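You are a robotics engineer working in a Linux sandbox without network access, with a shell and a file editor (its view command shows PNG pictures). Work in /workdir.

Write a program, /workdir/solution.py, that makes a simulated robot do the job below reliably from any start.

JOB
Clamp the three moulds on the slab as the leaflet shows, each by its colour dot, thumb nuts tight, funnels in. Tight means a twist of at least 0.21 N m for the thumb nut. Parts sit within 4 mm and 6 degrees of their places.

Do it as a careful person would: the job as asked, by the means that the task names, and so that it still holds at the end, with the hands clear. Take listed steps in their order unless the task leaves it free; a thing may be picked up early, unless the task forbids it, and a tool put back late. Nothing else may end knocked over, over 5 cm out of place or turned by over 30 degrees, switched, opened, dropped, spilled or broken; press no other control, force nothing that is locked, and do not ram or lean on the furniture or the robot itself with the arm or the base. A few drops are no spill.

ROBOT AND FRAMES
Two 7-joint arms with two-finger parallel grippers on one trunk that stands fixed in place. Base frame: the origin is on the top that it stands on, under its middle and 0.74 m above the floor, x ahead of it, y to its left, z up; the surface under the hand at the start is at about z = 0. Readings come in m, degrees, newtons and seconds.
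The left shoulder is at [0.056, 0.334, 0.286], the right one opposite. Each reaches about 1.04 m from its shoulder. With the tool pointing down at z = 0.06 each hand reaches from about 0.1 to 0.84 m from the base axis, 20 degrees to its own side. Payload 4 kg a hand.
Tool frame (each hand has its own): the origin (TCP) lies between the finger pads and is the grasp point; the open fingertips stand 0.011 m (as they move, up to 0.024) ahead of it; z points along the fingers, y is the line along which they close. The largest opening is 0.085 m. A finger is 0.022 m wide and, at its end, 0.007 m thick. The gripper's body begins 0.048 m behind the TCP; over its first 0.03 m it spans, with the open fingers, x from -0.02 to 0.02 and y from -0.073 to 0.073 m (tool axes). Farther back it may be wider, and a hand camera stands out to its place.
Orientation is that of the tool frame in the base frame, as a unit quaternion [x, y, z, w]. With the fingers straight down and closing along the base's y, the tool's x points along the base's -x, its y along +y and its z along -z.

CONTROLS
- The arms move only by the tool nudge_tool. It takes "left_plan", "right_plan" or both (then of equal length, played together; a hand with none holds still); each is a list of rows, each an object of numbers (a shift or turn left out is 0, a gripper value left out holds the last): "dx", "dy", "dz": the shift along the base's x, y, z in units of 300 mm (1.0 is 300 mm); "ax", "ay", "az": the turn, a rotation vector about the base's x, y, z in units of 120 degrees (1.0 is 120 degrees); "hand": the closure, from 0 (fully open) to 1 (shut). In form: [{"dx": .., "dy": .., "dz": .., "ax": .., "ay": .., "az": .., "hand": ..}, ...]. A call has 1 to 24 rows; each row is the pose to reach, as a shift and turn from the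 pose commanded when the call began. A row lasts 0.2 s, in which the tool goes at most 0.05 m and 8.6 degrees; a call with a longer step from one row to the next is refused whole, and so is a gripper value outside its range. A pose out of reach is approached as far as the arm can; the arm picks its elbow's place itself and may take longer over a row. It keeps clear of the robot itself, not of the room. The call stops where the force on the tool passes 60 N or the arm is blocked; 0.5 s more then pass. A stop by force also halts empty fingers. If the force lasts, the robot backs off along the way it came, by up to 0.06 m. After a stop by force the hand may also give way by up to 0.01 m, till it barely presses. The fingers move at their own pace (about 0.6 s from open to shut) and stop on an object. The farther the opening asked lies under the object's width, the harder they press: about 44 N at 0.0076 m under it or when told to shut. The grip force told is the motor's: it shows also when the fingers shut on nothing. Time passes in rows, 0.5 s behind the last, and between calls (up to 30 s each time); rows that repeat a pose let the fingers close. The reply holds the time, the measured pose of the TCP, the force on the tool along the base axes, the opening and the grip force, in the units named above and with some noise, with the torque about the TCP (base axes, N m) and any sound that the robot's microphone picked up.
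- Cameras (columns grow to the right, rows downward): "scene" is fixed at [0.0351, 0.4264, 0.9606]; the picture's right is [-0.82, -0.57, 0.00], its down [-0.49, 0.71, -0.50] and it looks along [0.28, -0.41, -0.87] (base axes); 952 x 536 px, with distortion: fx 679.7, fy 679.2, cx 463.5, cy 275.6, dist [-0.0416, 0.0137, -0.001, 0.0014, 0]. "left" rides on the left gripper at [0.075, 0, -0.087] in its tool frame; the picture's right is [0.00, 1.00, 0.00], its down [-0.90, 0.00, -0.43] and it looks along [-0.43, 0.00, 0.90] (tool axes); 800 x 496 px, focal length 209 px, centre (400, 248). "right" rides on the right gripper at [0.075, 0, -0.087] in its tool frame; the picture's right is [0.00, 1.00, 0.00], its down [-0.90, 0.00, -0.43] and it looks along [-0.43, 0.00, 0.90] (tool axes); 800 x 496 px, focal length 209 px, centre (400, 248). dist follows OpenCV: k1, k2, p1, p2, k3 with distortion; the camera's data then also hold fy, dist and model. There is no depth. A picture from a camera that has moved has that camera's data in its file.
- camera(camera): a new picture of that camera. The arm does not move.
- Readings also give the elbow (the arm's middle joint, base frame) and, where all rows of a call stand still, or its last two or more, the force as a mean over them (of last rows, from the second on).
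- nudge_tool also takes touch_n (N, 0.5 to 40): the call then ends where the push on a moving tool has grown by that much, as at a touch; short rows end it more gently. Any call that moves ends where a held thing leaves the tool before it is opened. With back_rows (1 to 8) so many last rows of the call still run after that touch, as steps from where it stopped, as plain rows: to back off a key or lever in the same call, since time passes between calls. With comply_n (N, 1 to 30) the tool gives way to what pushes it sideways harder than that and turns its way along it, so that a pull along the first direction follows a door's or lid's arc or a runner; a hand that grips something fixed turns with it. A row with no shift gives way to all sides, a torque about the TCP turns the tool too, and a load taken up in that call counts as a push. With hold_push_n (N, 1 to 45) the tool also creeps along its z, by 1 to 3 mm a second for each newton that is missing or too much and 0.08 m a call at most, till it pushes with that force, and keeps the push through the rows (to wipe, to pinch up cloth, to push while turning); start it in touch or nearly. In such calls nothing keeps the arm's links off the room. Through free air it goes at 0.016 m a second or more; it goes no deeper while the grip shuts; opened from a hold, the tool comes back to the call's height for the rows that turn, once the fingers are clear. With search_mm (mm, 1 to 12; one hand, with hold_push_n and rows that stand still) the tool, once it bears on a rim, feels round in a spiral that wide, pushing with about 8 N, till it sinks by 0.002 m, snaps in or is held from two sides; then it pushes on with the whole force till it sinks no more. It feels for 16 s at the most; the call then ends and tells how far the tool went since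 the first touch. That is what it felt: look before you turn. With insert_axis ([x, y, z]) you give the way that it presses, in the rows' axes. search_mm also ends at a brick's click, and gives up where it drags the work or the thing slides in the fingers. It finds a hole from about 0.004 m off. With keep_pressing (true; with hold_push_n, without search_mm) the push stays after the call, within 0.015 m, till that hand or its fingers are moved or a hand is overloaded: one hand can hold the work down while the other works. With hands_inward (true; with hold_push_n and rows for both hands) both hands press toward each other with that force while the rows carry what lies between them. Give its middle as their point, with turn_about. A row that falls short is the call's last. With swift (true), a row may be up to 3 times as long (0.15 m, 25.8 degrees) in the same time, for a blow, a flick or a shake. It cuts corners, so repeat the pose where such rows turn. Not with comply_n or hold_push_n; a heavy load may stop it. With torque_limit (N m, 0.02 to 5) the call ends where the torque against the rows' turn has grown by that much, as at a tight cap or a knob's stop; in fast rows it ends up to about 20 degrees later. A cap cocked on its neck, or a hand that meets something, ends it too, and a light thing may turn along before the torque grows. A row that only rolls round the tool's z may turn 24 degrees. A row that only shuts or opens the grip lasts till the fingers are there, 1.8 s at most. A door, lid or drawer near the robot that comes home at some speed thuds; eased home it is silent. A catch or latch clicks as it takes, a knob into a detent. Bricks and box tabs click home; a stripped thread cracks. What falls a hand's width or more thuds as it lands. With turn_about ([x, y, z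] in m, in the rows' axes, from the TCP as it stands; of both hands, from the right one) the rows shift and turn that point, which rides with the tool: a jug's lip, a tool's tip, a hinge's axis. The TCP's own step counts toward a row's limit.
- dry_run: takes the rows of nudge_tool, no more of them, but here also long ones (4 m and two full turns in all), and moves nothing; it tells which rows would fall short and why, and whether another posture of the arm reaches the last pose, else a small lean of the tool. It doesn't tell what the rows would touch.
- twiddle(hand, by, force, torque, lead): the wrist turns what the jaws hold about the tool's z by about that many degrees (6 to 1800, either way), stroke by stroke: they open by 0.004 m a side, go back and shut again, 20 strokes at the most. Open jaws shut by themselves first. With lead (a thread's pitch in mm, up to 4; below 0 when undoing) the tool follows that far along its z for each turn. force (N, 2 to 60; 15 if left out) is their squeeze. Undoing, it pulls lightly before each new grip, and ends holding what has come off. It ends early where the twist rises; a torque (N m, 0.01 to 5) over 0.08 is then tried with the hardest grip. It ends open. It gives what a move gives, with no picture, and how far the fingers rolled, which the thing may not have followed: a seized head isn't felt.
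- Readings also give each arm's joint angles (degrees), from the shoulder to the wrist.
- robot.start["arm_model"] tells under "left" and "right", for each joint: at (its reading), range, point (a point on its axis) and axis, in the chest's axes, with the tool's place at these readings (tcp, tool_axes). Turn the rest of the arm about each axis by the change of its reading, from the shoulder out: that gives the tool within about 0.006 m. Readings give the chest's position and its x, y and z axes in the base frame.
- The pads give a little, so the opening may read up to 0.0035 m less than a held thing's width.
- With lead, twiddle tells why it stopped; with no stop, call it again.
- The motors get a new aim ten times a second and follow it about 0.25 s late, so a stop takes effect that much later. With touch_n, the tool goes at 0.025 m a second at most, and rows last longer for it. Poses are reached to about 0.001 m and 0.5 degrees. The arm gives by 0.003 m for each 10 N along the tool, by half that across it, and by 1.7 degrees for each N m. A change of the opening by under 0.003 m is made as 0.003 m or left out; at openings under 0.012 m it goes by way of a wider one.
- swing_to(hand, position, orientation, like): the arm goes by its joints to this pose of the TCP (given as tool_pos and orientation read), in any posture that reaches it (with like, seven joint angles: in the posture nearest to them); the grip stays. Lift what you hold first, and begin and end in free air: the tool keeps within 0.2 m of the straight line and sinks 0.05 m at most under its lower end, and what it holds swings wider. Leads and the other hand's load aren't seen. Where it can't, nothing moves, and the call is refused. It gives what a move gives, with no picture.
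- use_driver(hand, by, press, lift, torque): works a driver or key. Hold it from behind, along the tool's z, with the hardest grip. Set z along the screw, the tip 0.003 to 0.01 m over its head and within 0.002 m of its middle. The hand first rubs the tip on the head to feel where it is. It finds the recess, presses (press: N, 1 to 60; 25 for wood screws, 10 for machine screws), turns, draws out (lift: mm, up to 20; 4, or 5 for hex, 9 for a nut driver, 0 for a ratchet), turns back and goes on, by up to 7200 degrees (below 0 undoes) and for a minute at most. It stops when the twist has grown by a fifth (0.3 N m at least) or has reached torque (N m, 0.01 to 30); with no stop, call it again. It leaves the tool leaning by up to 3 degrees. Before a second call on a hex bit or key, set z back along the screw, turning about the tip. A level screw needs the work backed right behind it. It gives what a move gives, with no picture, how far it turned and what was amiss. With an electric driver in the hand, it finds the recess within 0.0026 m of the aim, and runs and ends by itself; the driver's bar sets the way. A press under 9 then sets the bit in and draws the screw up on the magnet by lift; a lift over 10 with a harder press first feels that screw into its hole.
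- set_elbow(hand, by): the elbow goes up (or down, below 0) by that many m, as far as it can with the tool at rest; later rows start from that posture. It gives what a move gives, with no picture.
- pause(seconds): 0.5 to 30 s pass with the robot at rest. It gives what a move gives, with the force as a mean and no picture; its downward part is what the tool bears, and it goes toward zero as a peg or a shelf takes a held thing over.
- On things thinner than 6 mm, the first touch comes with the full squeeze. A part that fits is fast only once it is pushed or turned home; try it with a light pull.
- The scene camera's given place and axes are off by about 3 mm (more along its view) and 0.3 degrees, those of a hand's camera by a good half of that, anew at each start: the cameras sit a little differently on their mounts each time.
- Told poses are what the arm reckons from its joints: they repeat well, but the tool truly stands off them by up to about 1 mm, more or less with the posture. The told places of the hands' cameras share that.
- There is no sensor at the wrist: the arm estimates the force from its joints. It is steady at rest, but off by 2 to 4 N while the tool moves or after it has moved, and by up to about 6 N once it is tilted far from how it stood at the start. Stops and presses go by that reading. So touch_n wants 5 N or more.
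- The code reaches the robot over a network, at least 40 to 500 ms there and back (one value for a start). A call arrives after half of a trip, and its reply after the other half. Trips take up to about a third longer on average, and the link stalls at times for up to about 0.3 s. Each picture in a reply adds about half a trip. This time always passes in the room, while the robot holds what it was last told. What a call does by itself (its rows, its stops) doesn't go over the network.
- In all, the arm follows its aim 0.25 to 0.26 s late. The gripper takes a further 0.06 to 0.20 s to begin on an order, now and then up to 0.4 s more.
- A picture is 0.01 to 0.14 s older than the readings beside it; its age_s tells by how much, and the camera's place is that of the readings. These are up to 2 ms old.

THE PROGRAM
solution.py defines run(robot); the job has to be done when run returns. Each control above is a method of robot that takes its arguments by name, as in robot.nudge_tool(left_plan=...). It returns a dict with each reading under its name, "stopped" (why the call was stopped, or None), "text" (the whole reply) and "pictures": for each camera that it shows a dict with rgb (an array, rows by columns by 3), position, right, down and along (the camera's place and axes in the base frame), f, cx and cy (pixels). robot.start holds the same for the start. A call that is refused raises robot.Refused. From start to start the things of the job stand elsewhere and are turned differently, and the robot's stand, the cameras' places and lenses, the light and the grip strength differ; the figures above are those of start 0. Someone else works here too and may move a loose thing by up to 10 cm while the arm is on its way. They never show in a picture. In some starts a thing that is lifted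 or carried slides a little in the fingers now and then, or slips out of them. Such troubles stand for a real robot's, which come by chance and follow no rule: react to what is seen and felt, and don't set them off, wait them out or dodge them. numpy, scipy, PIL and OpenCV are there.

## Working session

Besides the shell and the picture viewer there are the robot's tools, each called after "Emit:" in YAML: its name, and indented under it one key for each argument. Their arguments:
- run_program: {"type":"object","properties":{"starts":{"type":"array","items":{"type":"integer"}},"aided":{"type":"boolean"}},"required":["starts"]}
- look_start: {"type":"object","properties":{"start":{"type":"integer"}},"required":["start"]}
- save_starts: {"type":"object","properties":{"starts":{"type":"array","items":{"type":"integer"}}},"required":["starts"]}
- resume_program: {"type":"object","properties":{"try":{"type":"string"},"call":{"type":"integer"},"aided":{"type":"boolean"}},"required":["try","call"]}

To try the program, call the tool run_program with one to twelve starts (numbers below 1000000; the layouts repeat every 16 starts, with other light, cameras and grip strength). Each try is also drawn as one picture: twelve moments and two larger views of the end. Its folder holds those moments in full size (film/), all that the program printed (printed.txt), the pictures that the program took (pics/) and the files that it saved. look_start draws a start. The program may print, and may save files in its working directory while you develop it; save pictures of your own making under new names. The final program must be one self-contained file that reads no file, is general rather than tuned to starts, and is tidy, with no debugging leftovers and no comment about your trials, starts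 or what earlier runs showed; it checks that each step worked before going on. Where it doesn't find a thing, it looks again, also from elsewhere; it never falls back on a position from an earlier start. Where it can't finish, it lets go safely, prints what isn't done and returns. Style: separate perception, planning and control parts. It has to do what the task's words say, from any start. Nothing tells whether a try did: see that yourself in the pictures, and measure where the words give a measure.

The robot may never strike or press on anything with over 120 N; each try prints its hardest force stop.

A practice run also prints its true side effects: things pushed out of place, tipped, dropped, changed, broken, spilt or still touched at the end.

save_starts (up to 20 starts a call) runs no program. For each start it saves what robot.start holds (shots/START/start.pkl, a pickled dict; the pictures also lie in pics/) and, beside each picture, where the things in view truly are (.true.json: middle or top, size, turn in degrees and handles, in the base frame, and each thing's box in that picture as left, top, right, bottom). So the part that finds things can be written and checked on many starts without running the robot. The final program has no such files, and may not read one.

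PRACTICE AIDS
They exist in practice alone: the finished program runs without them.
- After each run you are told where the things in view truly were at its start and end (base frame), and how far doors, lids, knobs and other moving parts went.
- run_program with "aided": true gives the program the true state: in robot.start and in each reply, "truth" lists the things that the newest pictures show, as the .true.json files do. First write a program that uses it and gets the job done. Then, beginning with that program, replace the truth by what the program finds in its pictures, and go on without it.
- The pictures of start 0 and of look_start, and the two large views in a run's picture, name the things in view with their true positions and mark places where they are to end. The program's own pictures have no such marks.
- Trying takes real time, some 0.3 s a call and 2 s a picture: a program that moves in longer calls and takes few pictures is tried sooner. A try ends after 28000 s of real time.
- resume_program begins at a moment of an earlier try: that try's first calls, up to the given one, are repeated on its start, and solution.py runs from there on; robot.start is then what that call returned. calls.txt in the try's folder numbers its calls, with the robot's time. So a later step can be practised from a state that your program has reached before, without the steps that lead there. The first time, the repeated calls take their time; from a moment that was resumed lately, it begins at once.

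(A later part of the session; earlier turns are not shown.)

```bash
cd /workdir; cat src/35_detection.py src/70_job.py
```

```text
# ============================================================================
# Perception: finding the parts and everything else that stands on the table
# ============================================================================

WORK_AREA = ((-0.15, 1.02), (-0.85, 0.85))
CUP = 0.038  # the height of the middle of a funnel's cup
GOOD_AGREEMENT = 0.6


def grid(area, cell, height=0.0):
    xs, ys = (np.arange(low, high, cell) for low, high in area)
    return np.stack(np.broadcast_arrays(xs[:, None], ys, height), -1)


class TopView:
    """What several views agree on about an area of the table, as seen from straight above."""

    CELL = 0.003

    def __init__(self, views, area):
        self.views, self.ground, self.layers = views, grid(area, self.CELL), {}
        self.weights = [np.linalg.norm(self.ground - view.eye, axis=2) ** -3 for view in views]

    def labels(self, heights):
        """Each view's labels at these heights over each cell."""
        for height in set(heights) - set(self.layers):
            self.layers[height] = [view.labels_at(self.ground + height * Z) for view in self.views]
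        return np.stack([self.layers[height] for height in heights], 1)

    def evidence(self, material, heights, backdrops):
        """For each cell, how surely the material fills it (1 to -1) and how surely it lies bare (1 to -1)."""
        labels = self.labels(heights)
        seen = (labels != UNSEEN).all(1) * np.array(self.weights)
        likeness = (is_among(labels, material) + 0.6 * is_among(labels, AKIN.get(material))).min(1)
        filled, bare = (likeness * seen).sum(0) / np.maximum(seen.sum(0), 1e-6), is_among(labels, *backdrops).any((0, 1))
        known = seen.any(0)
        return np.float32(known * (2 * filled - 1)), np.float32(known * (2 * bare * (1 - filled) - 1))

    def match(self, material, heights, solids, yaws, count, backdrops=("table",)):
        """The best places, as poses on the table, for a section through the solids at these heights."""
        filled, bare = self.evidence(material, heights, backdrops)
        radius = max(np.linalg.norm(solid.corners()[:, :2], axis=1).max() for solid in solids) + 0.015
        cells = np.arange(-int(radius / self.CELL), int(radius / self.CELL) + 1) * self.CELL
        section = np.stack(np.broadcast_arrays(cells[:, None], cells, np.mean(heights)), -1)
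        scores = []
        for yaw in yaws:
            gap = np.min([solid.moved(turn(Z, yaw)).gap(section) for solid in solids], 0)
            inside, around = np.float32(gap < 0), np.float32((gap > 0.004) & (gap < 0.013))
            scores.append(cv2.filter2D(filled, -1, 0.6 * inside / inside.sum(), borderType=cv2.BORDER_CONSTANT)
                          + cv2.filter2D(bare, -1, 0.4 * around / around.sum(), borderType=cv2.BORDER_CONSTANT))
        best, turns = np.max(scores, 0), np.argmax(scores, 0)
        peaks = np.argwhere((best == ndimage.maximum_filter(best, 9)) & (best > 0.3))
        places = []
        for peak in map(tuple, peaks[np.argsort(-best[tuple(peaks.T)])]):
            if len(places) < count and all(np.linalg.norm(self.ground[peak] - place[:3, 3]) > 0.02 for place in places):
                places.append(pose(self.ground[peak]) @ turn(Z, yaws[turns[peak]]))
        return places


def solids_of(things, *without):
    return [solid for thing in things if thing not in without for solid in thing.solids()]


def region_of(view, solids, margin, share=0.0):
    """The pixels that some solids cover, each grown by a margin and by a share of its size."""
    region = np.zeros(view.labels.shape, np.uint8)
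    for solid in solids:
        corners = Solid(solid.place, solid.half + margin + share * solid.half.max(), solid.is_round).corners()
        corners = np.linspace(corners[:, None], corners, 9).reshape(-1, 3)
        corners = corners[view.depth(corners) > 0.02]
        if len(corners):
            cv2.fillConvexPoly(region, cv2.convexHull(np.rint(view.project(corners)).astype(np.int32)), 1)
    return region > 0


def nearest_views(views, thing, solids, count=1):
    """The views that show most of the thing, and show it largest."""
    points = apply(thing.pose, thing.shape.edges[::5, :3])
    merits = np.array([view.shows(points, solids).mean() ** 2 / np.linalg.norm(view.eye - thing.middle) for view in views])
    return [views[index] for index in np.argsort(-merits)[:count] if merits[index] >= 0.4 * merits.max()]


def confirm(views, guess, things, spread):
    """Fit a guess in its best view and check it in the next best; returns a merit and the thing."""
    solids = [solid for other in things if distance(other.pose, guess.pose) < 0.3 for solid in other.solids()]
    best, *others = nearest_views(views, guess, solids, 3)
    fits = [fit_outline([best], guess, solids, spread)]
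    if fits[0].points < 20 or fits[0].agreement < GOOD_AGREEMENT - 0.1:
        return 0.0, guess
    thing = Thing(guess.kind, fits[0].pose, guess.colour)
    fits += [fit_outline([view], thing, solids, np.minimum(spread, spread_of(2, 2, 1, 1, 1, 2))) for view in others]
    strays = [0] + [np.linalg.norm(replace(thing, pose=fit.pose).middle - thing.middle) for fit in fits[1:]]
    merits = [fit.agreement - 30 * max(stray - 0.003, 0) * (thing.kind in ROUND) for fit, stray in zip(fits, strays)]
    return np.average(merits, weights=[fit.points for fit in fits]), thing


def pour_hole_score(views, thing):
    """Above zero for the narrow hole of a cover, below zero for the wide cavity of a block."""
    view = nearest_views(views, thing, ())[0]
    inner, middle, outer = (view.shades(apply(thing.pose, circle(radius, 24) + thing.shape.size[2] * Z)).mean()
                            for radius in (0.003, 0.0095, 0.0175))
    return (middle - inner) - 2 * (outer - middle)


def supports_under(point, things, play=0.003):
    """The heights at which a funnel standing about at this point may have its foot, the table's first."""
    heights = [0.0]
    for thing in things:
        x, y = apply(inverse(thing.pose), point)[:2]
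        if thing.kind in ("bar", "holder") and (np.abs([x, y]) < thing.shape.size[:2] / 2 + play).all():
            top, to_hole = thing.pose[2, 3] + thing.shape.size[2], min(np.hypot(x - station, y) for station in STATIONS)
            heights += [top] + [top - SPOUT] * int(top > SPOUT and to_hole < play + 0.003)
    return heights


def lying_funnel(cup, yaw, tilt=LYING_TILT):
    return pose(cup) @ turn(Z, yaw) @ turn(Y, tilt) @ shift(z=-CUP)


class Finder:
    """Finds the parts that are still missing in some views of an area."""

    def __init__(self, views, area, known):
        self.views, self.top, self.things = views, TopView(views, area), list(known)

    def find(self, wanted):
        """The things found for a list of kinds and colours."""
        known = len(self.things)
        for kind, heights, step in (("slab", (0.003, 0.018), 4), ("frame", (0.007,), 3),
                                    ("bar", (0.006,), 3), ("holder", (0.003, 0.024), 5)):
            if (kind, "") in wanted:
                self.find_long(kind, heights, step)
        for colour in COLOURS:
            self.find_mould_halves(colour, [kind for kind in ("block", "cover") if (kind, colour) in wanted])
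        self.find_greys([kind for kind, _ in wanted if kind in ("nut", "funnel")])
        return self.things[known:]

    def is_taken(self, guess):
        """Whether a thing that looks like it is already known to be there."""
        alike = [thing for thing in self.things if thing.material in (guess.material, AKIN.get(guess.material))]
        return any(thing.bounds().gap(guess.middle) < 0.008 for thing in alike)

    def ranked(self, guesses, spread):
        results = [confirm(self.views, guess, self.things, spread) for guess in guesses if not self.is_taken(guess)]
        return sorted((result for result in results if result[0] > GOOD_AGREEMENT - 0.1), key=lambda result: -result[0])

    def find_long(self, kind, heights, step):
        places = self.top.match(Thing(kind, np.eye(4)).material, heights, SHAPES[kind].solids, range(0, 180, step), 3)
        flips = (0, 180) if kind == "slab" else (0,)
        guesses = [Thing(kind, place @ turn(Z, flip)) for place in places for flip in flips]
        self.things += [thing for _, thing in self.ranked(guesses, spread_of(5, 5, 1, 0.2, 0.2, 2))[:1]]

    def find_mould_halves(self, colour, kinds):
        if not kinds:
            return
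        places = self.top.match(colour, (0.003, 0.02), SHAPES["cover"].solids, range(0, 180, 15), 4)
        halves = []
        for place in places:
            guesses = [Thing("block", place @ turn(Z, yaw), colour) for yaw in (0, 90)]
            halves += self.ranked(guesses, spread_of(3, 3, 1, 0.2, 0.2, 8))[:1]
        halves = [thing for _, thing in sorted(halves, key=lambda half: -half[0])[:len(kinds)]]
        scores = [pour_hole_score(self.views, thing) for thing in halves]
        for thing, score in zip(halves, scores):
            thing.kind = "cover" if score > (np.mean(scores) if len(halves) == 2 else 0) else "block"
            if thing.kind in kinds:
                self.things.append(thing)

    def find_greys(self, kinds):
        """Nuts and funnels; a funnel may stand, sit in the holder or lie on its side."""
        if not kinds:
            return
        disc, backdrops = [Solid.rod((0, 0, 0), (0, 0, 0.1), 0.014)], ("table", "wood", "brown")
        low, high, higher = (self.top.match("grey", heights, disc, (0,), len(kinds) + 4, backdrops)
                             for heights in ((0.012, 0.02), (0.032, 0.043), (0.044, 0.055)))
        results = []
        if "nut" in kinds:
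            guesses = [Thing("nut", place @ turn(Z, yaw)) for place in low for yaw in (0, 30)]
            results += self.ranked(guesses, spread_of(3, 3, 1, 0.2, 0.2, 10))
        if "funnel" in kinds:
            guesses = [Thing("funnel", shift(z=height) @ place) for place in high + higher
                       for height in supports_under(place[:3, 3], self.things, 0.008)]
            results += self.ranked(guesses, spread_of(4, 4, 1, 0.2, 0.2, 0.2))
            guesses = [guess for place in low for guess in self.lying_guesses(place)]
            results += self.ranked(guesses, spread_of(4, 4, 2, 3, 3, 12))
        kinds = list(kinds)
        for _, thing in sorted(results, key=lambda result: -result[0]):
            if thing.kind in kinds and not self.is_taken(thing) and self.has_its_shade(thing):
                kinds.remove(thing.kind)
                self.things.append(thing)

    def lying_guesses(self, place):
        """The three likeliest ways for a funnel to lie at a place."""
        spine = [(0.003, 0), (0.008, 0), (0.013, 0), (0.02, 0.008), (0.03, 0.014), (0.041, 0.016)]
        body = np.array([(0, side * radius, z) for z, radius in spine for side in (-1, 0, 1)])
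        beyond = np.array([(0, side * radius, z) for z, radius in ((0.01, 0.011), (0.02, 0.017), (0.054, 0.008)) for side in (-1, 1)])
        cup = 0.019 + min(max(supports_under(place[:3, 3], self.things)), BAR)
        poses = [lying_funnel(apply(place @ turn(Z, yaw), (back, 0, cup)), yaw)
                 for yaw, back in itertools.product(range(0, 360, 15), (0.002, 0.007))]
        solids = solids_of([thing for thing in self.things if distance(thing.pose, place) < 0.2])
        scores = 0
        for model, weight in ((body, 1), (beyond, -0.4)):
            points = np.array([apply(guess, model) for guess in poses])
            shown = np.array([view.shows(points.reshape(-1, 3), solids, -0.001).reshape(points.shape[:2]) for view in self.views])
            grey = is_among([view.labels_at(points) for view in self.views], "grey")
            scores += weight * (grey & shown).sum((0, 2)) / (shown.sum((0, 2)) + 1)
        chosen = []
        for index in np.argsort(-scores):
            if scores[index] > 0.45 and all(angle(poses[index][:3, 2], other[:3, 2]) > 35 for other in chosen):
                chosen.append(poses[index])
        return [Thing("funnel", guess) for guess in chosen[:3]]

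    def has_its_shade(self, thing):
        """A nut is much darker than the table in places, and a funnel is lighter in places."""
        size = thing.shape.size
        body = np.vstack([circle(share * size[0] / 2, 24) + height * size[2] * Z for share, height in ((0.1, 1), (0.7, 0.7), (0.94, 0.97))])
        body, around = apply(thing.pose, body), circle(0.035, 24) + thing.middle * [1, 1, 0]
        views = nearest_views(self.views, thing, (), 3)
        if thing.kind == "nut":
            return any(view.shades(body).min() < np.median(view.shades(around)) - 0.4 for view in views)
        return np.percentile(views[0].shades(body), 85) > np.percentile(views[0].shades(around), 30) + 0.1


def read_dots(views, slab):
    """The colours of the slab's dots along its x, or None if they do not show as three different ones."""
    colours = []
    for station in STATIONS:
        points = apply(slab.pose, circle(0.003, 8) + (station, DOT_Y, SLAB_TOP))
        labels = np.array([view.labels_at(points[None]) for view in views])
        votes = [is_among(labels, colour).sum() for colour in COLOURS]
        colours.append(COLOURS[np.argmax(votes)] if max(votes) > 3 else None)
    return colours if set(colours) == set(COLOURS) else None


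class Clutter:
    """Whatever else stands on the table: the space over covered ground that no view has seen through."""

    CELL, LEVELS = 0.01, np.arange(0, 0.41, 0.01)
    TALLEST = 0.28

    def __init__(self, views, things):
        ground = grid(WORK_AREA, self.CELL)
        covered, empty = np.zeros(ground.shape[:2], bool), np.zeros(ground.shape[:2] + self.LEVELS.shape, bool)
        for view in views:
            labels = self.unexplained(view, things)
            covered |= view.labels_at(ground, labels) == 1
            for index in np.flatnonzero(self.LEVELS < view.eye[2] - 0.05):
                empty[..., index] |= view.labels_at(ground + self.LEVELS[index] * Z, labels) == 0
        table = np.zeros(covered.shape, np.uint8)
        patches = ndimage.label(ndimage.binary_opening(empty[..., 0], np.ones((4, 4))))[0]
        bare = (patches > 0) & np.isin(patches, patches[np.linalg.norm(ground - (0.35, 0, 0), axis=2) < 0.35])
        if bare.any():
            cv2.fillConvexPoly(table, cv2.convexHull(np.argwhere(bare)[:, ::-1].astype(np.int32)), 1)
        covered = ndimage.binary_opening(covered & ~empty[..., 0] & (table > 0), np.ones((3, 3)))
        heights = np.where(~empty & (self.LEVELS <= self.TALLEST), self.LEVELS, 0).max(2)
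        self.heights = np.where(covered, heights, -1.0)
        self.ground, self.empty, self.table = ground, empty, table > 0
        self.measure()

    def find_leaflet(self, views):
        """The leaflet, as the leaning board that best fills the largest covered patch, or None."""
        patches, count = ndimage.label(self.heights >= 0)
        sizes = np.bincount(patches.ravel(), minlength=2)[1:]
        if sizes.max() * self.CELL ** 2 < 0.04:
            return None
        spots = self.ground[patches == sizes.argmax() + 1]
        spots = spots[np.linalg.norm(spots - spots.mean(0), axis=1) < 0.09]
        across, up = np.linspace(-0.2, 0.2, 17), np.linspace(0.005, 0.3, 12)
        board = apply(LEAFLET_BOARD, [(x, y, 0) for x in across for y in up[[0, 5, 11]]] + [(x, y, 0) for x in across[::16] for y in up])
        fringe = apply(LEAFLET_BOARD, [(x, 0.005, 0.012) for x in across] + [(x * 1.11, y, 0) for x in across[::16] for y in up])
        best = []
        for yaw in range(0, 360, 2):
            filled, clear = (ndimage.map_coordinates(self.empty, self.cells(spots[:, None] + apply(turn(Z, yaw), points)),
                                                     order=0, mode="nearest").mean(1) for points in (board, fringe))
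            scores = clear - 2 * filled
            best.append((scores.max(), yaw, spots[scores.argmax()]))
        score, yaw, spot = max(best, key=lambda entry: entry[0])
        if score < 0.3:
            return None
        return confirm(views, Thing("leaflet", pose(spot) @ turn(Z, yaw)), [], spread_of(6, 6, 1, 0.2, 0.2, 2))[1]

    @staticmethod
    def unexplained(view, things):
        """A picture of 0 for the table, 1 for anything unknown and UNSEEN for the robot and the parts."""
        other = cv2.morphologyEx(np.uint8(~is_among(view.labels, "table")), cv2.MORPH_OPEN, np.ones((4, 4)))
        known = (view.open_labels == UNSEEN) | region_of(view, solids_of(things), 0.006, 0.05)
        return np.where(known, np.uint8(UNSEEN), other)

    def measure(self):
        filled = self.LEVELS <= self.heights[..., None]
        self.gaps = ndimage.distance_transform_edt(~filled) * self.CELL - 0.008 if filled.any() else np.ones(filled.shape)

    def cells(self, points):
        return np.moveaxis((points - self.ground[0, 0]) / self.CELL, -1, 0)

    def gap(self, points):
        return ndimage.map_coordinates(self.gaps, self.cells(points), order=1, mode="nearest")

    def is_over_table(self, points):
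        return ndimage.map_coordinates(self.table, self.cells(points)[:2], order=0).all()

    def forget(self, thing):
        """Take out what has turned out to be a part."""
        points = self.ground + thing.middle[2] * Z
        part = np.min([solid.gap(points) for solid in thing.solids()], 0) < 0.03
        if (self.heights[part] >= 0).any():
            self.heights[part] = -1.0
            self.measure()


# ============================================================================
# The job
# ============================================================================

MOST_TROUBLES, MOST_TRANSFERS = 9, 80  # for one step, and for the whole job


def leaflet_steps(bench):
    """The leaflet's steps in their order, each as a part's kind, its colour and its seat."""
    slab = bench.one("slab")
    yield "frame", "", Seat(slab, turns_of(shift(z=FRAME_FOOT), 2), STUD_TOP - FRAME_FOOT)
    frame = bench.one("frame")
    for colour, x in zip(bench.dots, STATIONS):
        sense = np.sign(frame.pose[:3, 0] @ slab.pose[:3, 0])
        yield "block", colour, Seat(frame, turns_of(shift(sense * x), 2), RAIL, RAIL)
    for colour in bench.dots:
        yield "cover", colour, Seat(bench.one("block", colour), turns_of(shift(z=BLOCK), 2), PIN)
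    yield "bar", "", Seat(slab, turns_of(shift(z=BAR_TOP - BAR), 2), STUD_TOP - BAR_TOP + BAR)
    for x in (-STUD_X, STUD_X):
        yield "nut", "", Seat(slab, turns_of(shift(x, 0, BAR_TOP), 12), STUD_TOP - BAR_TOP)
    for x in STATIONS:
        yield "funnel", "", Seat(bench.one("bar"), turns_of(shift(x, 0, BAR - SPOUT), 12), SPOUT)


def next_step(bench):
    """The first step whose seat has no part fitted in it, or None."""
    for kind, colour, seat in leaflet_steps(bench):
        if not any(thing.fitted and distance(thing.pose, seat.pose(seat.places[0])) < 0.02 for thing in bench.all(kind, colour)):
            return kind, colour, seat
    return None


def funnels_on(bench, thing):
    """The loose funnels that stand or lie on a part."""
    below = thing.solids()[0]
    return [funnel for funnel in bench.all("funnel") if not funnel.fitted and thing.kind == "bar"
            and below.gap(funnel.corners * [1, 1, 0] + below.place[2, 3] * Z).min() < 0.004]


def holder_seat(bench, funnel):
    """The holder's free holes."""
    holder, others = bench.one("holder"), [other for other in bench.all("funnel") if other is not funnel]
    if holder is None:
        raise Moved("the holder is not where it was")
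    free = [x for x in STATIONS if all(np.linalg.norm((other.middle - apply(holder.pose, x * X))[:2]) > 0.04 for other in others)]
    if not free:
        raise Moved("the holder has no free hole")
    return Seat(holder, [place for x in free for place in turns_of(shift(x, 0, HOLDER - SPOUT), 12)], SPOUT)


def work_on(fitter, kind, colour, seat):
    """Do the next thing that a step needs: find its part, clear it, turn it or seat it."""
    bench = fitter.bench
    for lost in [part for part in bench.missing() if part in bench.last_seen]:
        fitter.search(*lost)
    things = [thing for thing in bench.all(kind, colour) if not thing.fitted]
    if not things:
        fitter.search(kind, colour)
        if all(thing.fitted for thing in bench.all(kind, colour)):
            raise Trouble(f"the {f'{colour} {kind}'.strip()} is not to be found")
        return
    things.sort(key=lambda thing: distance(thing.pose, seat.pose(seat.places[0])))
    if in_the_way := funnels_on(bench, things[0]):
        things, seat = in_the_way[:1], holder_seat(bench, in_the_way[0])
    fitter.carry_out(*fitter.plan(things, seat))


def assemble(fitter):
    bench, troubles, is_stale = fitter.bench, [], True
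    for _ in range(MOST_TRANSFERS):
        try:
            if is_stale:
                fitter.take_stock()
            if not bench.dots:
                raise Moved("the slab and its dots are not to be found")
            is_stale, step = False, next_step(bench)
            if step is None:
                fitter.check_funnels()
                return
            work_on(fitter, *step)
        except Trouble as trouble:
            print(trouble)
            LOG("TROUBLE", trouble)
            with suppress(Trouble):
                fitter.recover()
            troubles.append(sum(thing.fitted for thing in bench.things))
            if troubles.count(troubles[-1]) >= MOST_TROUBLES:
                return
            is_stale = isinstance(trouble, Moved) or troubles.count(troubles[-1]) % 3 == 0


def run(robot):
    fitter = Fitter(robot)
    assemble(fitter)
    for arm in fitter.arms.values():
        with suppress(Trouble):
            fitter.park(arm)
    undone = [f"{colour} {kind}".strip() for kind, colour in PARTS if kind in GRIPS]
    for thing in fitter.bench.things:
        if thing.fitted:
            undone.remove(thing.name)
    print("Not fitted: " + ", ".join(undone) if undone else "The moulds are clamped and the funnels are in.")
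```

```bash
cd /workdir; cat src/40_planning.py src/45_transfers.py
```

```text
# ============================================================================
# Planning: kinematics, clearance, routes and the choice of grasps
# ============================================================================

SWIVELS = np.array([0, 15, -15, 30, -30, 50, -50, 70, -70])


class Chain:
    """One arm's kinematics; joint angles are in radians, one posture to a row."""

    def __init__(self, model, chest):
        self.reference, self.limits = np.radians(model["at"]), np.radians(model["range"])
        self.points, self.axes = np.array(model["point"]) + chest, unit(model["axis"])
        self.cross = np.array([np.cross(np.eye(3), axis) for axis in self.axes])
        self.tool = pose(np.array(model["tcp"]) + chest, Rotation.from_matrix(np.array(model["tool_axes"]).T).as_matrix())
        points, axes, tool = (value[0] for value in self.forward(np.zeros((1, 7))))
        self.signs, self.upright_tool = np.sign([axes[i, 2 - i % 2] for i in range(7)]), tool[:3, :3]
        self.shoulder = np.r_[points[0, :2], points[1, 2]]
        self.upper, self.fore, self.hand = np.diff([points[1, 2], points[3, 2], points[5, 2], tool[2, 3]])
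        self.column = Solid.rod(self.shoulder * [1, 1, 0], self.shoulder, 0.05)

    def forward(self, joints):
        """Each joint's point and axis, and the tool's pose."""
        change, link = joints - self.reference, np.tile(np.eye(4), (len(joints), 1, 1))
        points, axes = np.empty((2, len(joints), 7, 3))
        for i, cross in enumerate(self.cross):
            rotation = link[:, :3, :3]
            points[:, i], axes[:, i] = rotation @ self.points[i] + link[:, :3, 3], rotation @ self.axes[i]
            sine, cosine = np.sin(change[:, i, None, None]), np.cos(change[:, i, None, None])
            rotation[:] = rotation @ (np.eye(3) + sine * cross + (1 - cosine) * (cross @ cross))
            link[:, :3, 3] = points[:, i] - rotation @ self.points[i]
        return points, axes, link @ self.tool

    def tool_at(self, joints):
        return self.forward(joints[None])[2][0]

    def follow(self, joints, target, rounds=3):
        """The postures after the least joint motion to a pose, and whether each is valid there."""
        for _ in range(rounds):
            points, axes, tool = self.forward(joints)
            rotation = Rotation.from_matrix(target[:3, :3] @ tool[:, :3, :3].transpose(0, 2, 1)).as_rotvec()
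            error = np.hstack([target[:3, 3] - tool[:, :3, 3], rotation])
            rates = np.concatenate([np.cross(axes, tool[:, None, :3, 3] - points), axes], 2)
            normal = rates.transpose(0, 2, 1) @ rates + 1e-5 * np.eye(6)
            joints = joints + (rates @ np.linalg.solve(normal, error[..., None]))[..., 0]
        return joints, (np.abs(error).max(1) < 0.002) & (self.leeway(joints) > 2)

    def leeway(self, joints):
        """Degrees from the nearest joint limit or from the straight wrist and elbow."""
        to_limit = np.minimum(joints - self.limits[:, 0], self.limits[:, 1] - joints).min(-1)
        return np.degrees(np.minimum(to_limit, np.minimum(np.abs(joints[..., 5]) - 0.1, joints[..., 3] - 0.25)))

    def postures(self, target):
        """Postures that reach a pose, from elbow up to elbow well aside, with their swivels."""
        wrist = target[:3, 3] - self.hand * target[:3, 2] - self.shoulder
        reach = np.linalg.norm(wrist)
        if not 0.235 < reach < self.upper + self.fore - 0.004:
            return np.zeros((0, 7)), np.zeros(0)
        cosine = (self.upper ** 2 + reach ** 2 - self.fore ** 2) / (2 * self.upper * reach)
        aside, swivel = unit(np.cross(Z, wrist)), np.radians(SWIVELS)[:, None]
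        outward = np.cos(swivel) * np.cross(wrist / reach, aside) + np.sin(swivel) * aside
        upper = cosine * wrist / reach + np.sqrt(1 - cosine ** 2) * outward
        fore = unit(wrist - self.upper * upper)
        hinge = unit(np.cross(upper, fore))
        shoulder = euler_zyz(np.stack([np.cross(hinge, upper), hinge, upper], 2))
        leaning_back = np.abs(shoulder[:, 2]) > 2.2
        shoulder[leaning_back] = shoulder[leaning_back] * [1, -1, 1] - np.pi * np.sign(shoulder[leaning_back]) * [1, 0, 1]
        hand = euler_zyz(np.stack([np.cross(hinge, fore), hinge, fore], 1) @ target[:3, :3] @ self.upright_tool.T)
        joints = np.column_stack([shoulder, np.arccos((upper * fore).sum(1)), hand]) * self.signs
        joints, valid = self.follow(joints, target, 5)
        return joints[valid], SWIVELS[valid]

    def blockers(self, joints):
        """Generous solids about the column, the upper arm, the forearm and the hand."""
        points, _, tool = (value[0] for value in self.forward(joints[None]))
        return [Solid.rod(self.shoulder * [1, 1, 0], self.shoulder + 0.06 * Z, 0.056), Solid.rod(points[1], points[3], 0.065),
                Solid.rod(points[3], points[5], 0.06), Solid.rod(points[5], apply(tool, 0.03 * Z), 0.1)]

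    def balls(self, joints, tool_balls):
        """Centres and radii of balls that cover the arm, then of those that ride on the tool."""
        points, axes, tool = self.forward(joints)
        centres = [points[:, i] + reach * axes[:, i] for i in (1, 3, 5) for reach in (-0.025, 0.025)]
        centres += [points[:, i] + share * (points[:, i + 2] - points[:, i]) for i, count in ((1, 8), (3, 7))
                    for share in np.arange(1, count) / count]
        radii = [0.056] * 4 + [0.046] * 2 + [0.053] * 7 + [0.047] * 6
        riding = tool_balls[:, :3] @ tool[:, :3, :3].transpose(0, 2, 1) + tool[:, None, :3, 3]
        return np.concatenate([np.stack(centres, 1), riding], 1), np.r_[radii, tool_balls[:, 3]]


ARM_BALLS = 19
FAR_BALLS = np.r_[4:6, 16:ARM_BALLS]  # the arm's balls that can meet its own column


def euler_zyz(rotations):
    return np.column_stack([np.arctan2(rotations[:, 1, 2], rotations[:, 0, 2]),
                            np.arccos(np.clip(rotations[:, 2, 2], -1, 1)),
                            np.arctan2(rotations[:, 2, 1], -rotations[:, 2, 0])])


def load_balls(kind, in_tool):
    """Small balls along the edges of a held part, in the tool frame."""
    points = SHAPES[kind].edges[::4, :3]
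    return np.column_stack([apply(in_tool, points), np.full(len(points), 0.001)])


class Space:
    """What one arm has to keep clear of."""

    def __init__(self, chain, things, clutter, other_chain, other_joints):
        self.chain, self.clutter = chain, clutter
        self.solids = [solid for thing in things for solid in thing.solids()]
        self.centres = np.array([solid.place[:3, 3] for solid in self.solids]).reshape(-1, 3)
        self.extents = np.array([np.linalg.norm(solid.half) for solid in self.solids])
        self.body = TRUNK + [other_chain.column]
        centres, radii = other_chain.balls(other_joints[None], hand_balls(FULL_OPENING))
        self.other = np.column_stack([centres[0], radii])[radii > 0.012]

    def room(self, joints, tool_balls):
        """For each posture, the least free distance; the arm and the robot's body count with margins."""
        centres, radii = self.chain.balls(joints, tool_balls)
        padded = radii + np.where(np.arange(len(radii)) < ARM_BALLS, 0.012, np.where(radii > 0.02, 0.005, 0))
        gaps = np.minimum(centres[..., 2], self.clutter.gap(centres) if self.clutter else 1)
        gaps = np.minimum(gaps, np.minimum(centres[..., 0] + 0.35, 0.92 - np.abs(centres[..., 1])))
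        low = (centres[..., 2] - padded).min(0) < 0.32
        if low.any() and self.solids:
            points = centres[:, low]
            outside = np.maximum(points.min((0, 1)) - self.centres, self.centres - points.max((0, 1))).max(1)
            for index in np.flatnonzero(outside < self.extents + 0.1):
                gaps[:, low] = np.minimum(gaps[:, low], self.solids[index].gap(points))
        body = np.min([solid.gap(centres) for solid in self.body], 0)
        far = np.r_[FAR_BALLS, ARM_BALLS:len(radii)]
        body[:, far] = np.minimum(body[:, far], self.chain.column.gap(centres[:, far]))
        big = radii > 0.012
        apart = np.linalg.norm(centres[:, big, None] - self.other[:, :3], axis=3) - self.other[:, 3]
        body[:, big] = np.minimum(body[:, big], apart.min(2) - 0.02)
        return np.minimum(gaps - padded, body - radii - np.where(big, 0.008, 0.006)).min(1)

    def glide(self, joints, start, end, tool_balls):
        """The postures after a straight move of the tool, and the room on the way (-1 if it fails)."""
        offset, rotation = difference(start, end)
        steps = int(max(np.linalg.norm(offset) / 0.015, np.linalg.norm(rotation) / 5)) + 1
        way, valid = [joints], np.ones(len(joints), bool)
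        for step in range(1, steps + 1):
            joints, reached = self.chain.follow(joints, between(start, end, step / steps))
            way.append(joints)
            valid &= reached
        room = self.room(np.concatenate(way), tool_balls).reshape(steps + 1, -1).min(0)
        return joints, np.where(valid, room, -1.0)

    def can_swing(self, start, end, tool_balls, margin):
        """Whether the joints can go straight from one posture to another."""
        steps = int(np.abs((end - start) * [1, 1, 1, 1, 0.6, 0.6, 0.4]).max() / 0.035) + 3
        way = np.linspace(start, end, steps)
        tools = self.chain.forward(way)[2]
        if (tools[:, 2, 2] > max(tools[0, 2, 2], tools[-1, 2, 2], -0.8) + 0.15).any():
            return False
        needed = np.minimum(margin, self.room(way[[0, -1]], tool_balls) - 0.003)
        eased = np.array([np.linalg.norm(tools[:, :3, 3] - tools[i, :3, 3], axis=1) for i in (0, -1)])
        needed = np.minimum(margin, (needed[:, None] + 0.25 * eased).min(0))
        return all((self.room(way[i::4], tool_balls) > needed[i::4]).all() for i in range(min(4, steps)))

    def route(self, start, end, tool_balls):
        """Postures to swing through, ending with the given one, or None; a roomy route is tried first."""
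        if self.can_swing(start, end, tool_balls, 0.022):
            return [end]
        stops = self.raised([start, (start + end) / 2, end])
        if route := self.connect(start, end, stops, tool_balls, 0.022):
            return route
        scatter = np.random.default_rng(0).normal(0, 0.12, (60, 7)) * np.linspace(0.5, 3, 60)[:, None]
        extra = np.vstack([start + scatter[::2], end + scatter[1::2]])
        extra = extra[(self.chain.leeway(extra) > 5) & (self.chain.forward(extra)[2][:, 2, 2] < -0.5)]
        return self.connect(start, end, stops + list(extra), tool_balls, 0.007)

    def connect(self, start, end, stops, tool_balls, margin):
        """The shortest chain of free swings by way of some stops."""
        nodes = [start] + [stop for stop in stops if self.room(stop[None], tool_balls)[0] > margin] + [end]
        lengths, links = np.abs(np.array(nodes)[:, None] - np.array(nodes)).max(2) + 0.25, {}
        for _ in range(200):
            before = shortest_path(lengths, directed=False, indices=0, return_predecessors=True)[1]
            path = [len(nodes) - 1]
            while before[path[0]] >= 0:
                path.insert(0, before[path[0]])
            if len(path) == 1:
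                return None
            for pair in zip(path, path[1:]):
                if pair not in links:
                    links[pair] = self.can_swing(nodes[pair[0]], nodes[pair[1]], tool_balls, margin)
                if not links[pair]:
                    lengths[pair] = lengths[pair[::-1]] = 0
                    break
            else:
                return [nodes[index] for index in path[1:]]
        return None

    def raised(self, postures):
        """Possible stops on a route: above the given postures, and drawn to a handy reach."""
        stops = []
        for joints in postures:
            tool = self.chain.tool_at(joints)
            outward = (tool[:3, 3] - self.chain.shoulder) * [1, 1, 0]
            for rise, reach in itertools.product((0.04, 0.1, 0.2, 0.32), (None, 0.3, 0.48)):
                target = shift(z=rise) @ tool
                if reach is not None:
                    target = inverse(along(-tool[:3, 2])) @ pose(rotation=tool[:3, :3])
                    target[:3, 3] = tool[:3, 3] + unit(outward) * reach - outward + rise * Z
                moved = joints[None]
                for share in (0.25, 0.5, 0.75, 1):
                    moved, valid = self.chain.follow(moved, between(tool, target, share))
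                if valid[0]:
                    stops.append(moved[0])
        return stops

    def stances(self, target, tool_balls, way=np.zeros(3), load=None):
        """The postures, a way back from a pose, from which the tool can go straight to it, with their costs."""
        joints, swivels = self.chain.postures(target)
        if len(joints):
            valid = self.room(joints, tool_balls) > 0
            joints, swivels = joints[valid], swivels[valid]
        if not len(joints):
            return joints, np.zeros(0)
        back, room = self.glide(joints, target, pose(way) @ target, tool_balls)
        for share in () if load is None else (0.5, 0.75, 1):
            room = np.minimum(room, self.room(joints + share * (back - joints), load))
        spare = np.minimum(self.room(joints + 0.25 * (back - joints), tool_balls), self.room(back, tool_balls))
        leeway = np.minimum(self.chain.leeway(joints), self.chain.leeway(back))
        costs = np.abs(swivels) / 60 + np.maximum(0, 15 - leeway) / 6 + np.maximum(0, 0.012 - spare) / 0.006
        return back[room > 0], costs[room > 0]


@dataclass(eq=False)
class Grasp:
    tool: np.ndarray  # the tool's pose in the part's frame
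    width: float
    cost: float


@dataclass
class Seat:
    """Where a part goes: poses on an anchor (or on the table), how deep it slides in and how high a rim surrounds it."""

    anchor: Thing | None
    places: list
    depth: float = 0.0
    rim: float = 0.0

    def pose(self, place):
        return self.anchor.pose @ place if self.anchor else place


@dataclass(eq=False)
class Stance:
    """An arm's posture a straight way back from a pose of the tool, and the opening that fits there."""

    joints: np.ndarray
    tool: np.ndarray
    way: np.ndarray
    opening: float
    cost: float


@dataclass
class Transfer:
    side: str
    grasp: Grasp
    pick: Stance
    put: Stance
    seat: Seat
    place: np.ndarray
    cost: float


STEEPEST_HAND, STEEPEST_CLOSING = 65, 35
TIPPING_TILT = 58  # from which a bar that is set on its long edge falls flat
# For each kind: the height of the middle of what is gripped, and how far the fingertips stay above its foot.
GRIPS = {"frame": (RAIL / 2, 0.0025), "bar": (BAR / 2, 0.0025), "block": (BLOCK / 2, 0.0045),
         "cover": (COVER / 2, 0.0045), "nut": (0.011, 0.004), "funnel": (CUP, 0.003)}


def spin_of(kind, place):
    """The turn about its own axis that gives a round part a level y."""
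    return turn(Z, np.degrees(np.arctan2(place[2, 1], place[2, 0])) * (kind in ROUND and tilt_of(place) > 1))


def closings_of(kind, start):
    """The lines along which the fingers can close on a part: a turn whose y is that line, the width and a cost."""
    length, width, height = SHAPES[kind].size
    if kind in ROUND:
        return [(place, 0.030 if kind == "nut" else width, 0) for place in turns_of(spin_of(kind, start), 12)]
    lines = [(np.eye(4), width, 0), (turn(X, 90), height, 2)] + [(turn(Z, 90), length, 1)] * (kind in SOFT)
    return [(place, across, cost) for line, across, cost in lines for place in turns_of(line, 2)]


def grasps_of(kind, start, end, rim=0.0):
    """The grasps that reach a part from above, with the fingertips over its foot, in both of two poses."""
    (height, floor), ups = GRIPS[kind], np.array([start[2, :3], end[2, :3]])
    feet = (SHAPES[kind].corners @ ups.T).min(0) + [floor, max(floor, rim + 0.0025)]
    offsets = [(0 * Z, 0)] + [(0.012 * ups[0], 2)] * (kind in SOFT) + [(-0.006 * Z, 1.5), (-0.011 * Z, 3)] * (kind == "funnel")
    offsets += [(x * X, abs(x) / 0.03) for x in (-0.06, -0.03, 0.03, 0.06)] * (kind in LONG)
    grasps = []
    for (line, width, cost), pitch in itertools.product(closings_of(kind, start), range(0, 360, 15)):
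        tool = line @ DOWN @ turn(Y, pitch)
        slopes, leans = np.abs(ups @ tool[:3, 1]), np.array([angle(tool[:3, 2], -up) for up in ups])
        if leans.max() > STEEPEST_HAND or slopes.max() > np.sin(np.radians(STEEPEST_CLOSING)):
            continue
        levels = feet + np.abs(ups @ tool[:3, 0]) * FINGER_WIDTH / 2 + slopes * (width / 2 + 0.008)
        for offset, extra in offsets:
            tip = height * Z + offset + 0.009 * tool[:3, 2]
            for up, level in zip(ups, levels):
                tip = tip + max(level - tip @ up, 0) * up
            if -0.006 < (tip - height * Z) @ tool[:3, 2] < 0.012 and (ups @ tip > levels - 0.001).all():
                place = pose(tip) @ tool @ shift(z=-finger_reach(width))
                grasps.append(Grasp(place, width, cost + extra + 4 * slopes.sum() + ((leans / 25) ** 1.5).sum()))
    return grasps


def rests_of(kind, start, turns):
    """The poses, so many quarter turns from upright, in which a part can be left on the table."""
    rests = [rest for rest in RESTS[kind][kind == "funnel":] if quarter_turns(rest) == turns]
    if kind == "bar" and quarter_turns(start) == 1:
        rests = [turn(X, side * TIPPING_TILT) @ turn(X, flip) for side in (-1, 1) for flip in (0, 180)]
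    elif turns == 1:
        rests = [spun for rest in rests for spun in turns_of(rest @ spin_of(kind, start).T, 12 if kind in ROUND else 2)]
    return [resting(kind, rest) for rest in rests]


class Planner:
    """Chooses the arm, the grasp and the postures for moving one part; the idle arm is taken to be parked."""

    CARRY_HEIGHT = STUD_TOP + 0.025

    def __init__(self, bench, chains, parks, postures, thing):
        self.bench, self.thing, self.postures, self.known = bench, thing, postures, {}
        self.others = [other for other in bench.things if other is not thing]
        self.spaces = {side: Space(chains[side], self.others, bench.clutter, chains[other], parks[other])
                       for side, other in itertools.permutations(chains)}

    def ways(self, place, tool, taking):
        """The ways back from a grasp: straight up, less far up, and along the hand if the part lies free."""
        foot = apply(place, self.thing.shape.corners)[:, 2].min()
        upward, backward = [max(self.CARRY_HEIGHT - foot, 0.06) * Z, 0.045 * Z], [-0.08 * tool[:3, 2]]
        if not taking or (foot > 0.005 and tilt_of(place) < 10):
            return upward
        return backward + upward if abs(tool[2, 1]) > 0.15 else upward + backward

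    def stances(self, side, place, grasp, taking):
        """The stances for taking the part from a place or for leaving it there, the best first."""
        tool = place @ grasp.tool
        key = (side, taking, grasp.width, *np.round(tool[:3].ravel(), 4))
            self.known[key], space = [], self.spaces[side]
            load = load_balls(self.thing.kind, inverse(grasp.tool)) if taking else None
            for tighter, gap in enumerate((0.018, 0.011, 0.006) if taking else (0.008, 0.005)):
                balls = hand_balls(grasp.width + gap)
                for rank, way in enumerate(self.ways(place, tool, taking) if len(space.stances(tool, balls)[0]) else ()):
                    joints, costs = space.stances(tool, balls, way, load)
                    self.known[key] += [Stance(joints[i], tool, way, grasp.width + gap, costs[i] + rank + 0.7 * tighter)
                                        for i in np.argsort(costs)[:3]]
                    if len(joints):
                        break
                if self.known[key]:
                    break

    def holds(self, start, seat):
        """Pairs of side and grasp for going from a pose to a seat; a nut is put on its stud with the hand square to it."""
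        grasps = grasps_of(self.thing.kind, start, seat.pose(seat.places[0]), seat.rim)
        if self.thing.kind == "nut" and seat.anchor:
            grasps = [grasp for grasp in grasps if angle(grasp.tool[:3, 2], -Z) < 1]
        holds = [(side, replace(grasp, cost=grasp.cost + 3 * self.troubles(side, grasp))) for grasp in grasps for side in self.spaces]
        return sorted(holds, key=lambda hold: hold[1].cost)

    def troubles(self, side, grasp):
        """How often a hold like this one has gone wrong."""
        return sum(side == other and np.linalg.norm(difference(grasp.tool, tool)[1]) < 35 for other, tool in self.thing.shunned)

    def transfers(self, start, seat, holds, slack=0.0):
        """Transfers from a pose to a seat with some of these holds, the cheapest first."""
        found = []
        for side, grasp in holds:
            if grasp.cost + 0.5 > min([transfer.cost for transfer in found], default=np.inf) + slack:
                continue
            for pick, place in itertools.product(self.stances(side, start, grasp, True), seat.places):
                for put in self.stances(side, seat.pose(place), grasp, False):
                    travel = np.abs(pick.joints - self.postures[side]).max() / 5 + np.abs(put.joints - pick.joints).max() / 3
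                    found.append(Transfer(side, grasp, pick, put, seat, place, grasp.cost + pick.cost + put.cost + travel))
        return sorted(found, key=lambda transfer: transfer.cost)

    def routable(self, transfers):
        """The first transfer for which there are routes to the part and on to its seat."""
        for transfer in transfers[:20]:
            space, pick, put = self.spaces[transfer.side], transfer.pick, transfer.put
            loaded = np.vstack([hand_balls(transfer.grasp.width), load_balls(self.thing.kind, inverse(transfer.grasp.tool))])
            if (space.route(pick.joints, put.joints, loaded)
                    and space.route(self.postures[transfer.side], pick.joints, hand_balls(pick.opening))):
                return transfer
        return None

    def direct(self, seat):
        holds = self.holds(self.thing.pose, seat)
        return (self.routable(self.transfers(self.thing.pose, seat, holds)[::2])
                or self.routable(self.transfers(self.thing.pose, seat, holds, 4)[::7]))

    def relay(self, seat):
        """A transfer to a free spot on the table, turning the part towards upright if it can, from where it can go on."""
        kind, start, turns = self.thing.kind, self.thing.pose, quarter_turns(self.thing.pose)
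        for count in (turns - 1, max(turns, kind == "funnel")):
            options = [(takes, rest) for rest in rests_of(kind, start, count) if (takes := self.takes(Seat(None, [rest])))]
            for takes, rest in sorted(options, key=lambda option: option[0][0][1].cost)[:2]:
                found = []
                for spot in self.free_spots(rest):
                    first = self.transfers(start, Seat(None, [spot]), takes)
                    second = first and (first if kind == "bar" and turns else self.onward(spot, seat))
                    found += [replace(first[0], cost=first[0].cost + second[0].cost)] if second else []
                    if len(found) == 8:
                        break
                if transfer := self.routable(sorted(found, key=lambda transfer: transfer.cost)):
                    return transfer
        return None

    def set_down(self, side, grasp):
        """A stance from which the part, held with a grasp, can be left on bare table; None if there is none."""
        kind, space = self.thing.kind, self.spaces[side]
        loaded = np.vstack([hand_balls(grasp.width), load_balls(kind, inverse(grasp.tool))])
        spins = turns_of(spin_of(kind, inverse(grasp.tool)).T, 4)
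        rests = [resting(kind, rest @ spin) for rest in RESTS[kind] for spin in (spins if quarter_turns(rest) == 1 else spins[:1])]
        for spot in self.free_spots(min(rests, key=lambda rest: (rest @ grasp.tool)[2, 2])):
            for stance in self.stances(side, spot, grasp, False)[:1]:
                if space.route(self.postures[side], stance.joints, loaded):
                    return stance
        return None

    def takes(self, seat):
        """The best few holds with which the part can be taken where it lies."""
        start = self.thing.pose
        return list(itertools.islice((hold for hold in self.holds(start, seat) if self.stances(hold[0], start, hold[1], True)), 6))

    def onward(self, spot, seat):
        """The next transfers from a spot on the table: to the seat, or else a quarter turn nearer to upright."""
        middle = pose(apply(spot, self.thing.shape.size[2] / 2 * Z) * [1, 1, 0])
        seats = [seat] + [Seat(None, [place @ rest for place in turns_of(middle, 8)])
                          for rest in rests_of(self.thing.kind, spot, quarter_turns(spot) - 1)]
        return next(filter(None, (self.transfers(spot, option, self.holds(spot, option)[:16]) for option in seats)), [])

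    def free_spots(self, rest):
        """Poses for the part on bare table, those at a handy reach and near both ends of its way first."""
        solids, slab = solids_of(self.others) + TRUNK, self.bench.one("slab")
        solids += [space.chain.column for space in self.spaces.values()]
        spots = grid(((0.15, 0.66), (-0.55, 0.56)), 0.04).reshape(-1, 3)
        room = np.min([solid.gap(spots + 0.01 * Z) for solid in solids] + [self.bench.clutter.gap(spots)], 0)
        reach = np.min([np.abs(np.linalg.norm((spots - space.chain.shoulder)[:, :2], axis=1) - 0.4) for space in self.spaces.values()], 0)
        costs = (np.linalg.norm(spots - self.thing.middle, axis=1) + np.linalg.norm(spots - slab.middle, axis=1)
                 + 2 * reach - 5 * np.minimum(room, 0.1))
        chosen = []
        for spot in spots[np.argsort(costs)]:
            if len(chosen) < 12 and all(np.linalg.norm(spot - other) > 0.07 for other in chosen):
                for place in turns_of(pose(spot), 16 if self.thing.kind in LONG else 8):
                    points = apply(place @ rest, self.thing.shape.edges[::2, :3])
                    clearance = min([solid.gap(points).min() for solid in solids] + [self.bench.clutter.gap(points).min()])
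                    if clearance > 0.025 and self.bench.clutter.is_over_table(1.3 * points - 0.3 * spot):
                        if not chosen or (chosen[-1] != spot).any():
                            chosen.append(spot)
                        yield place @ rest
```

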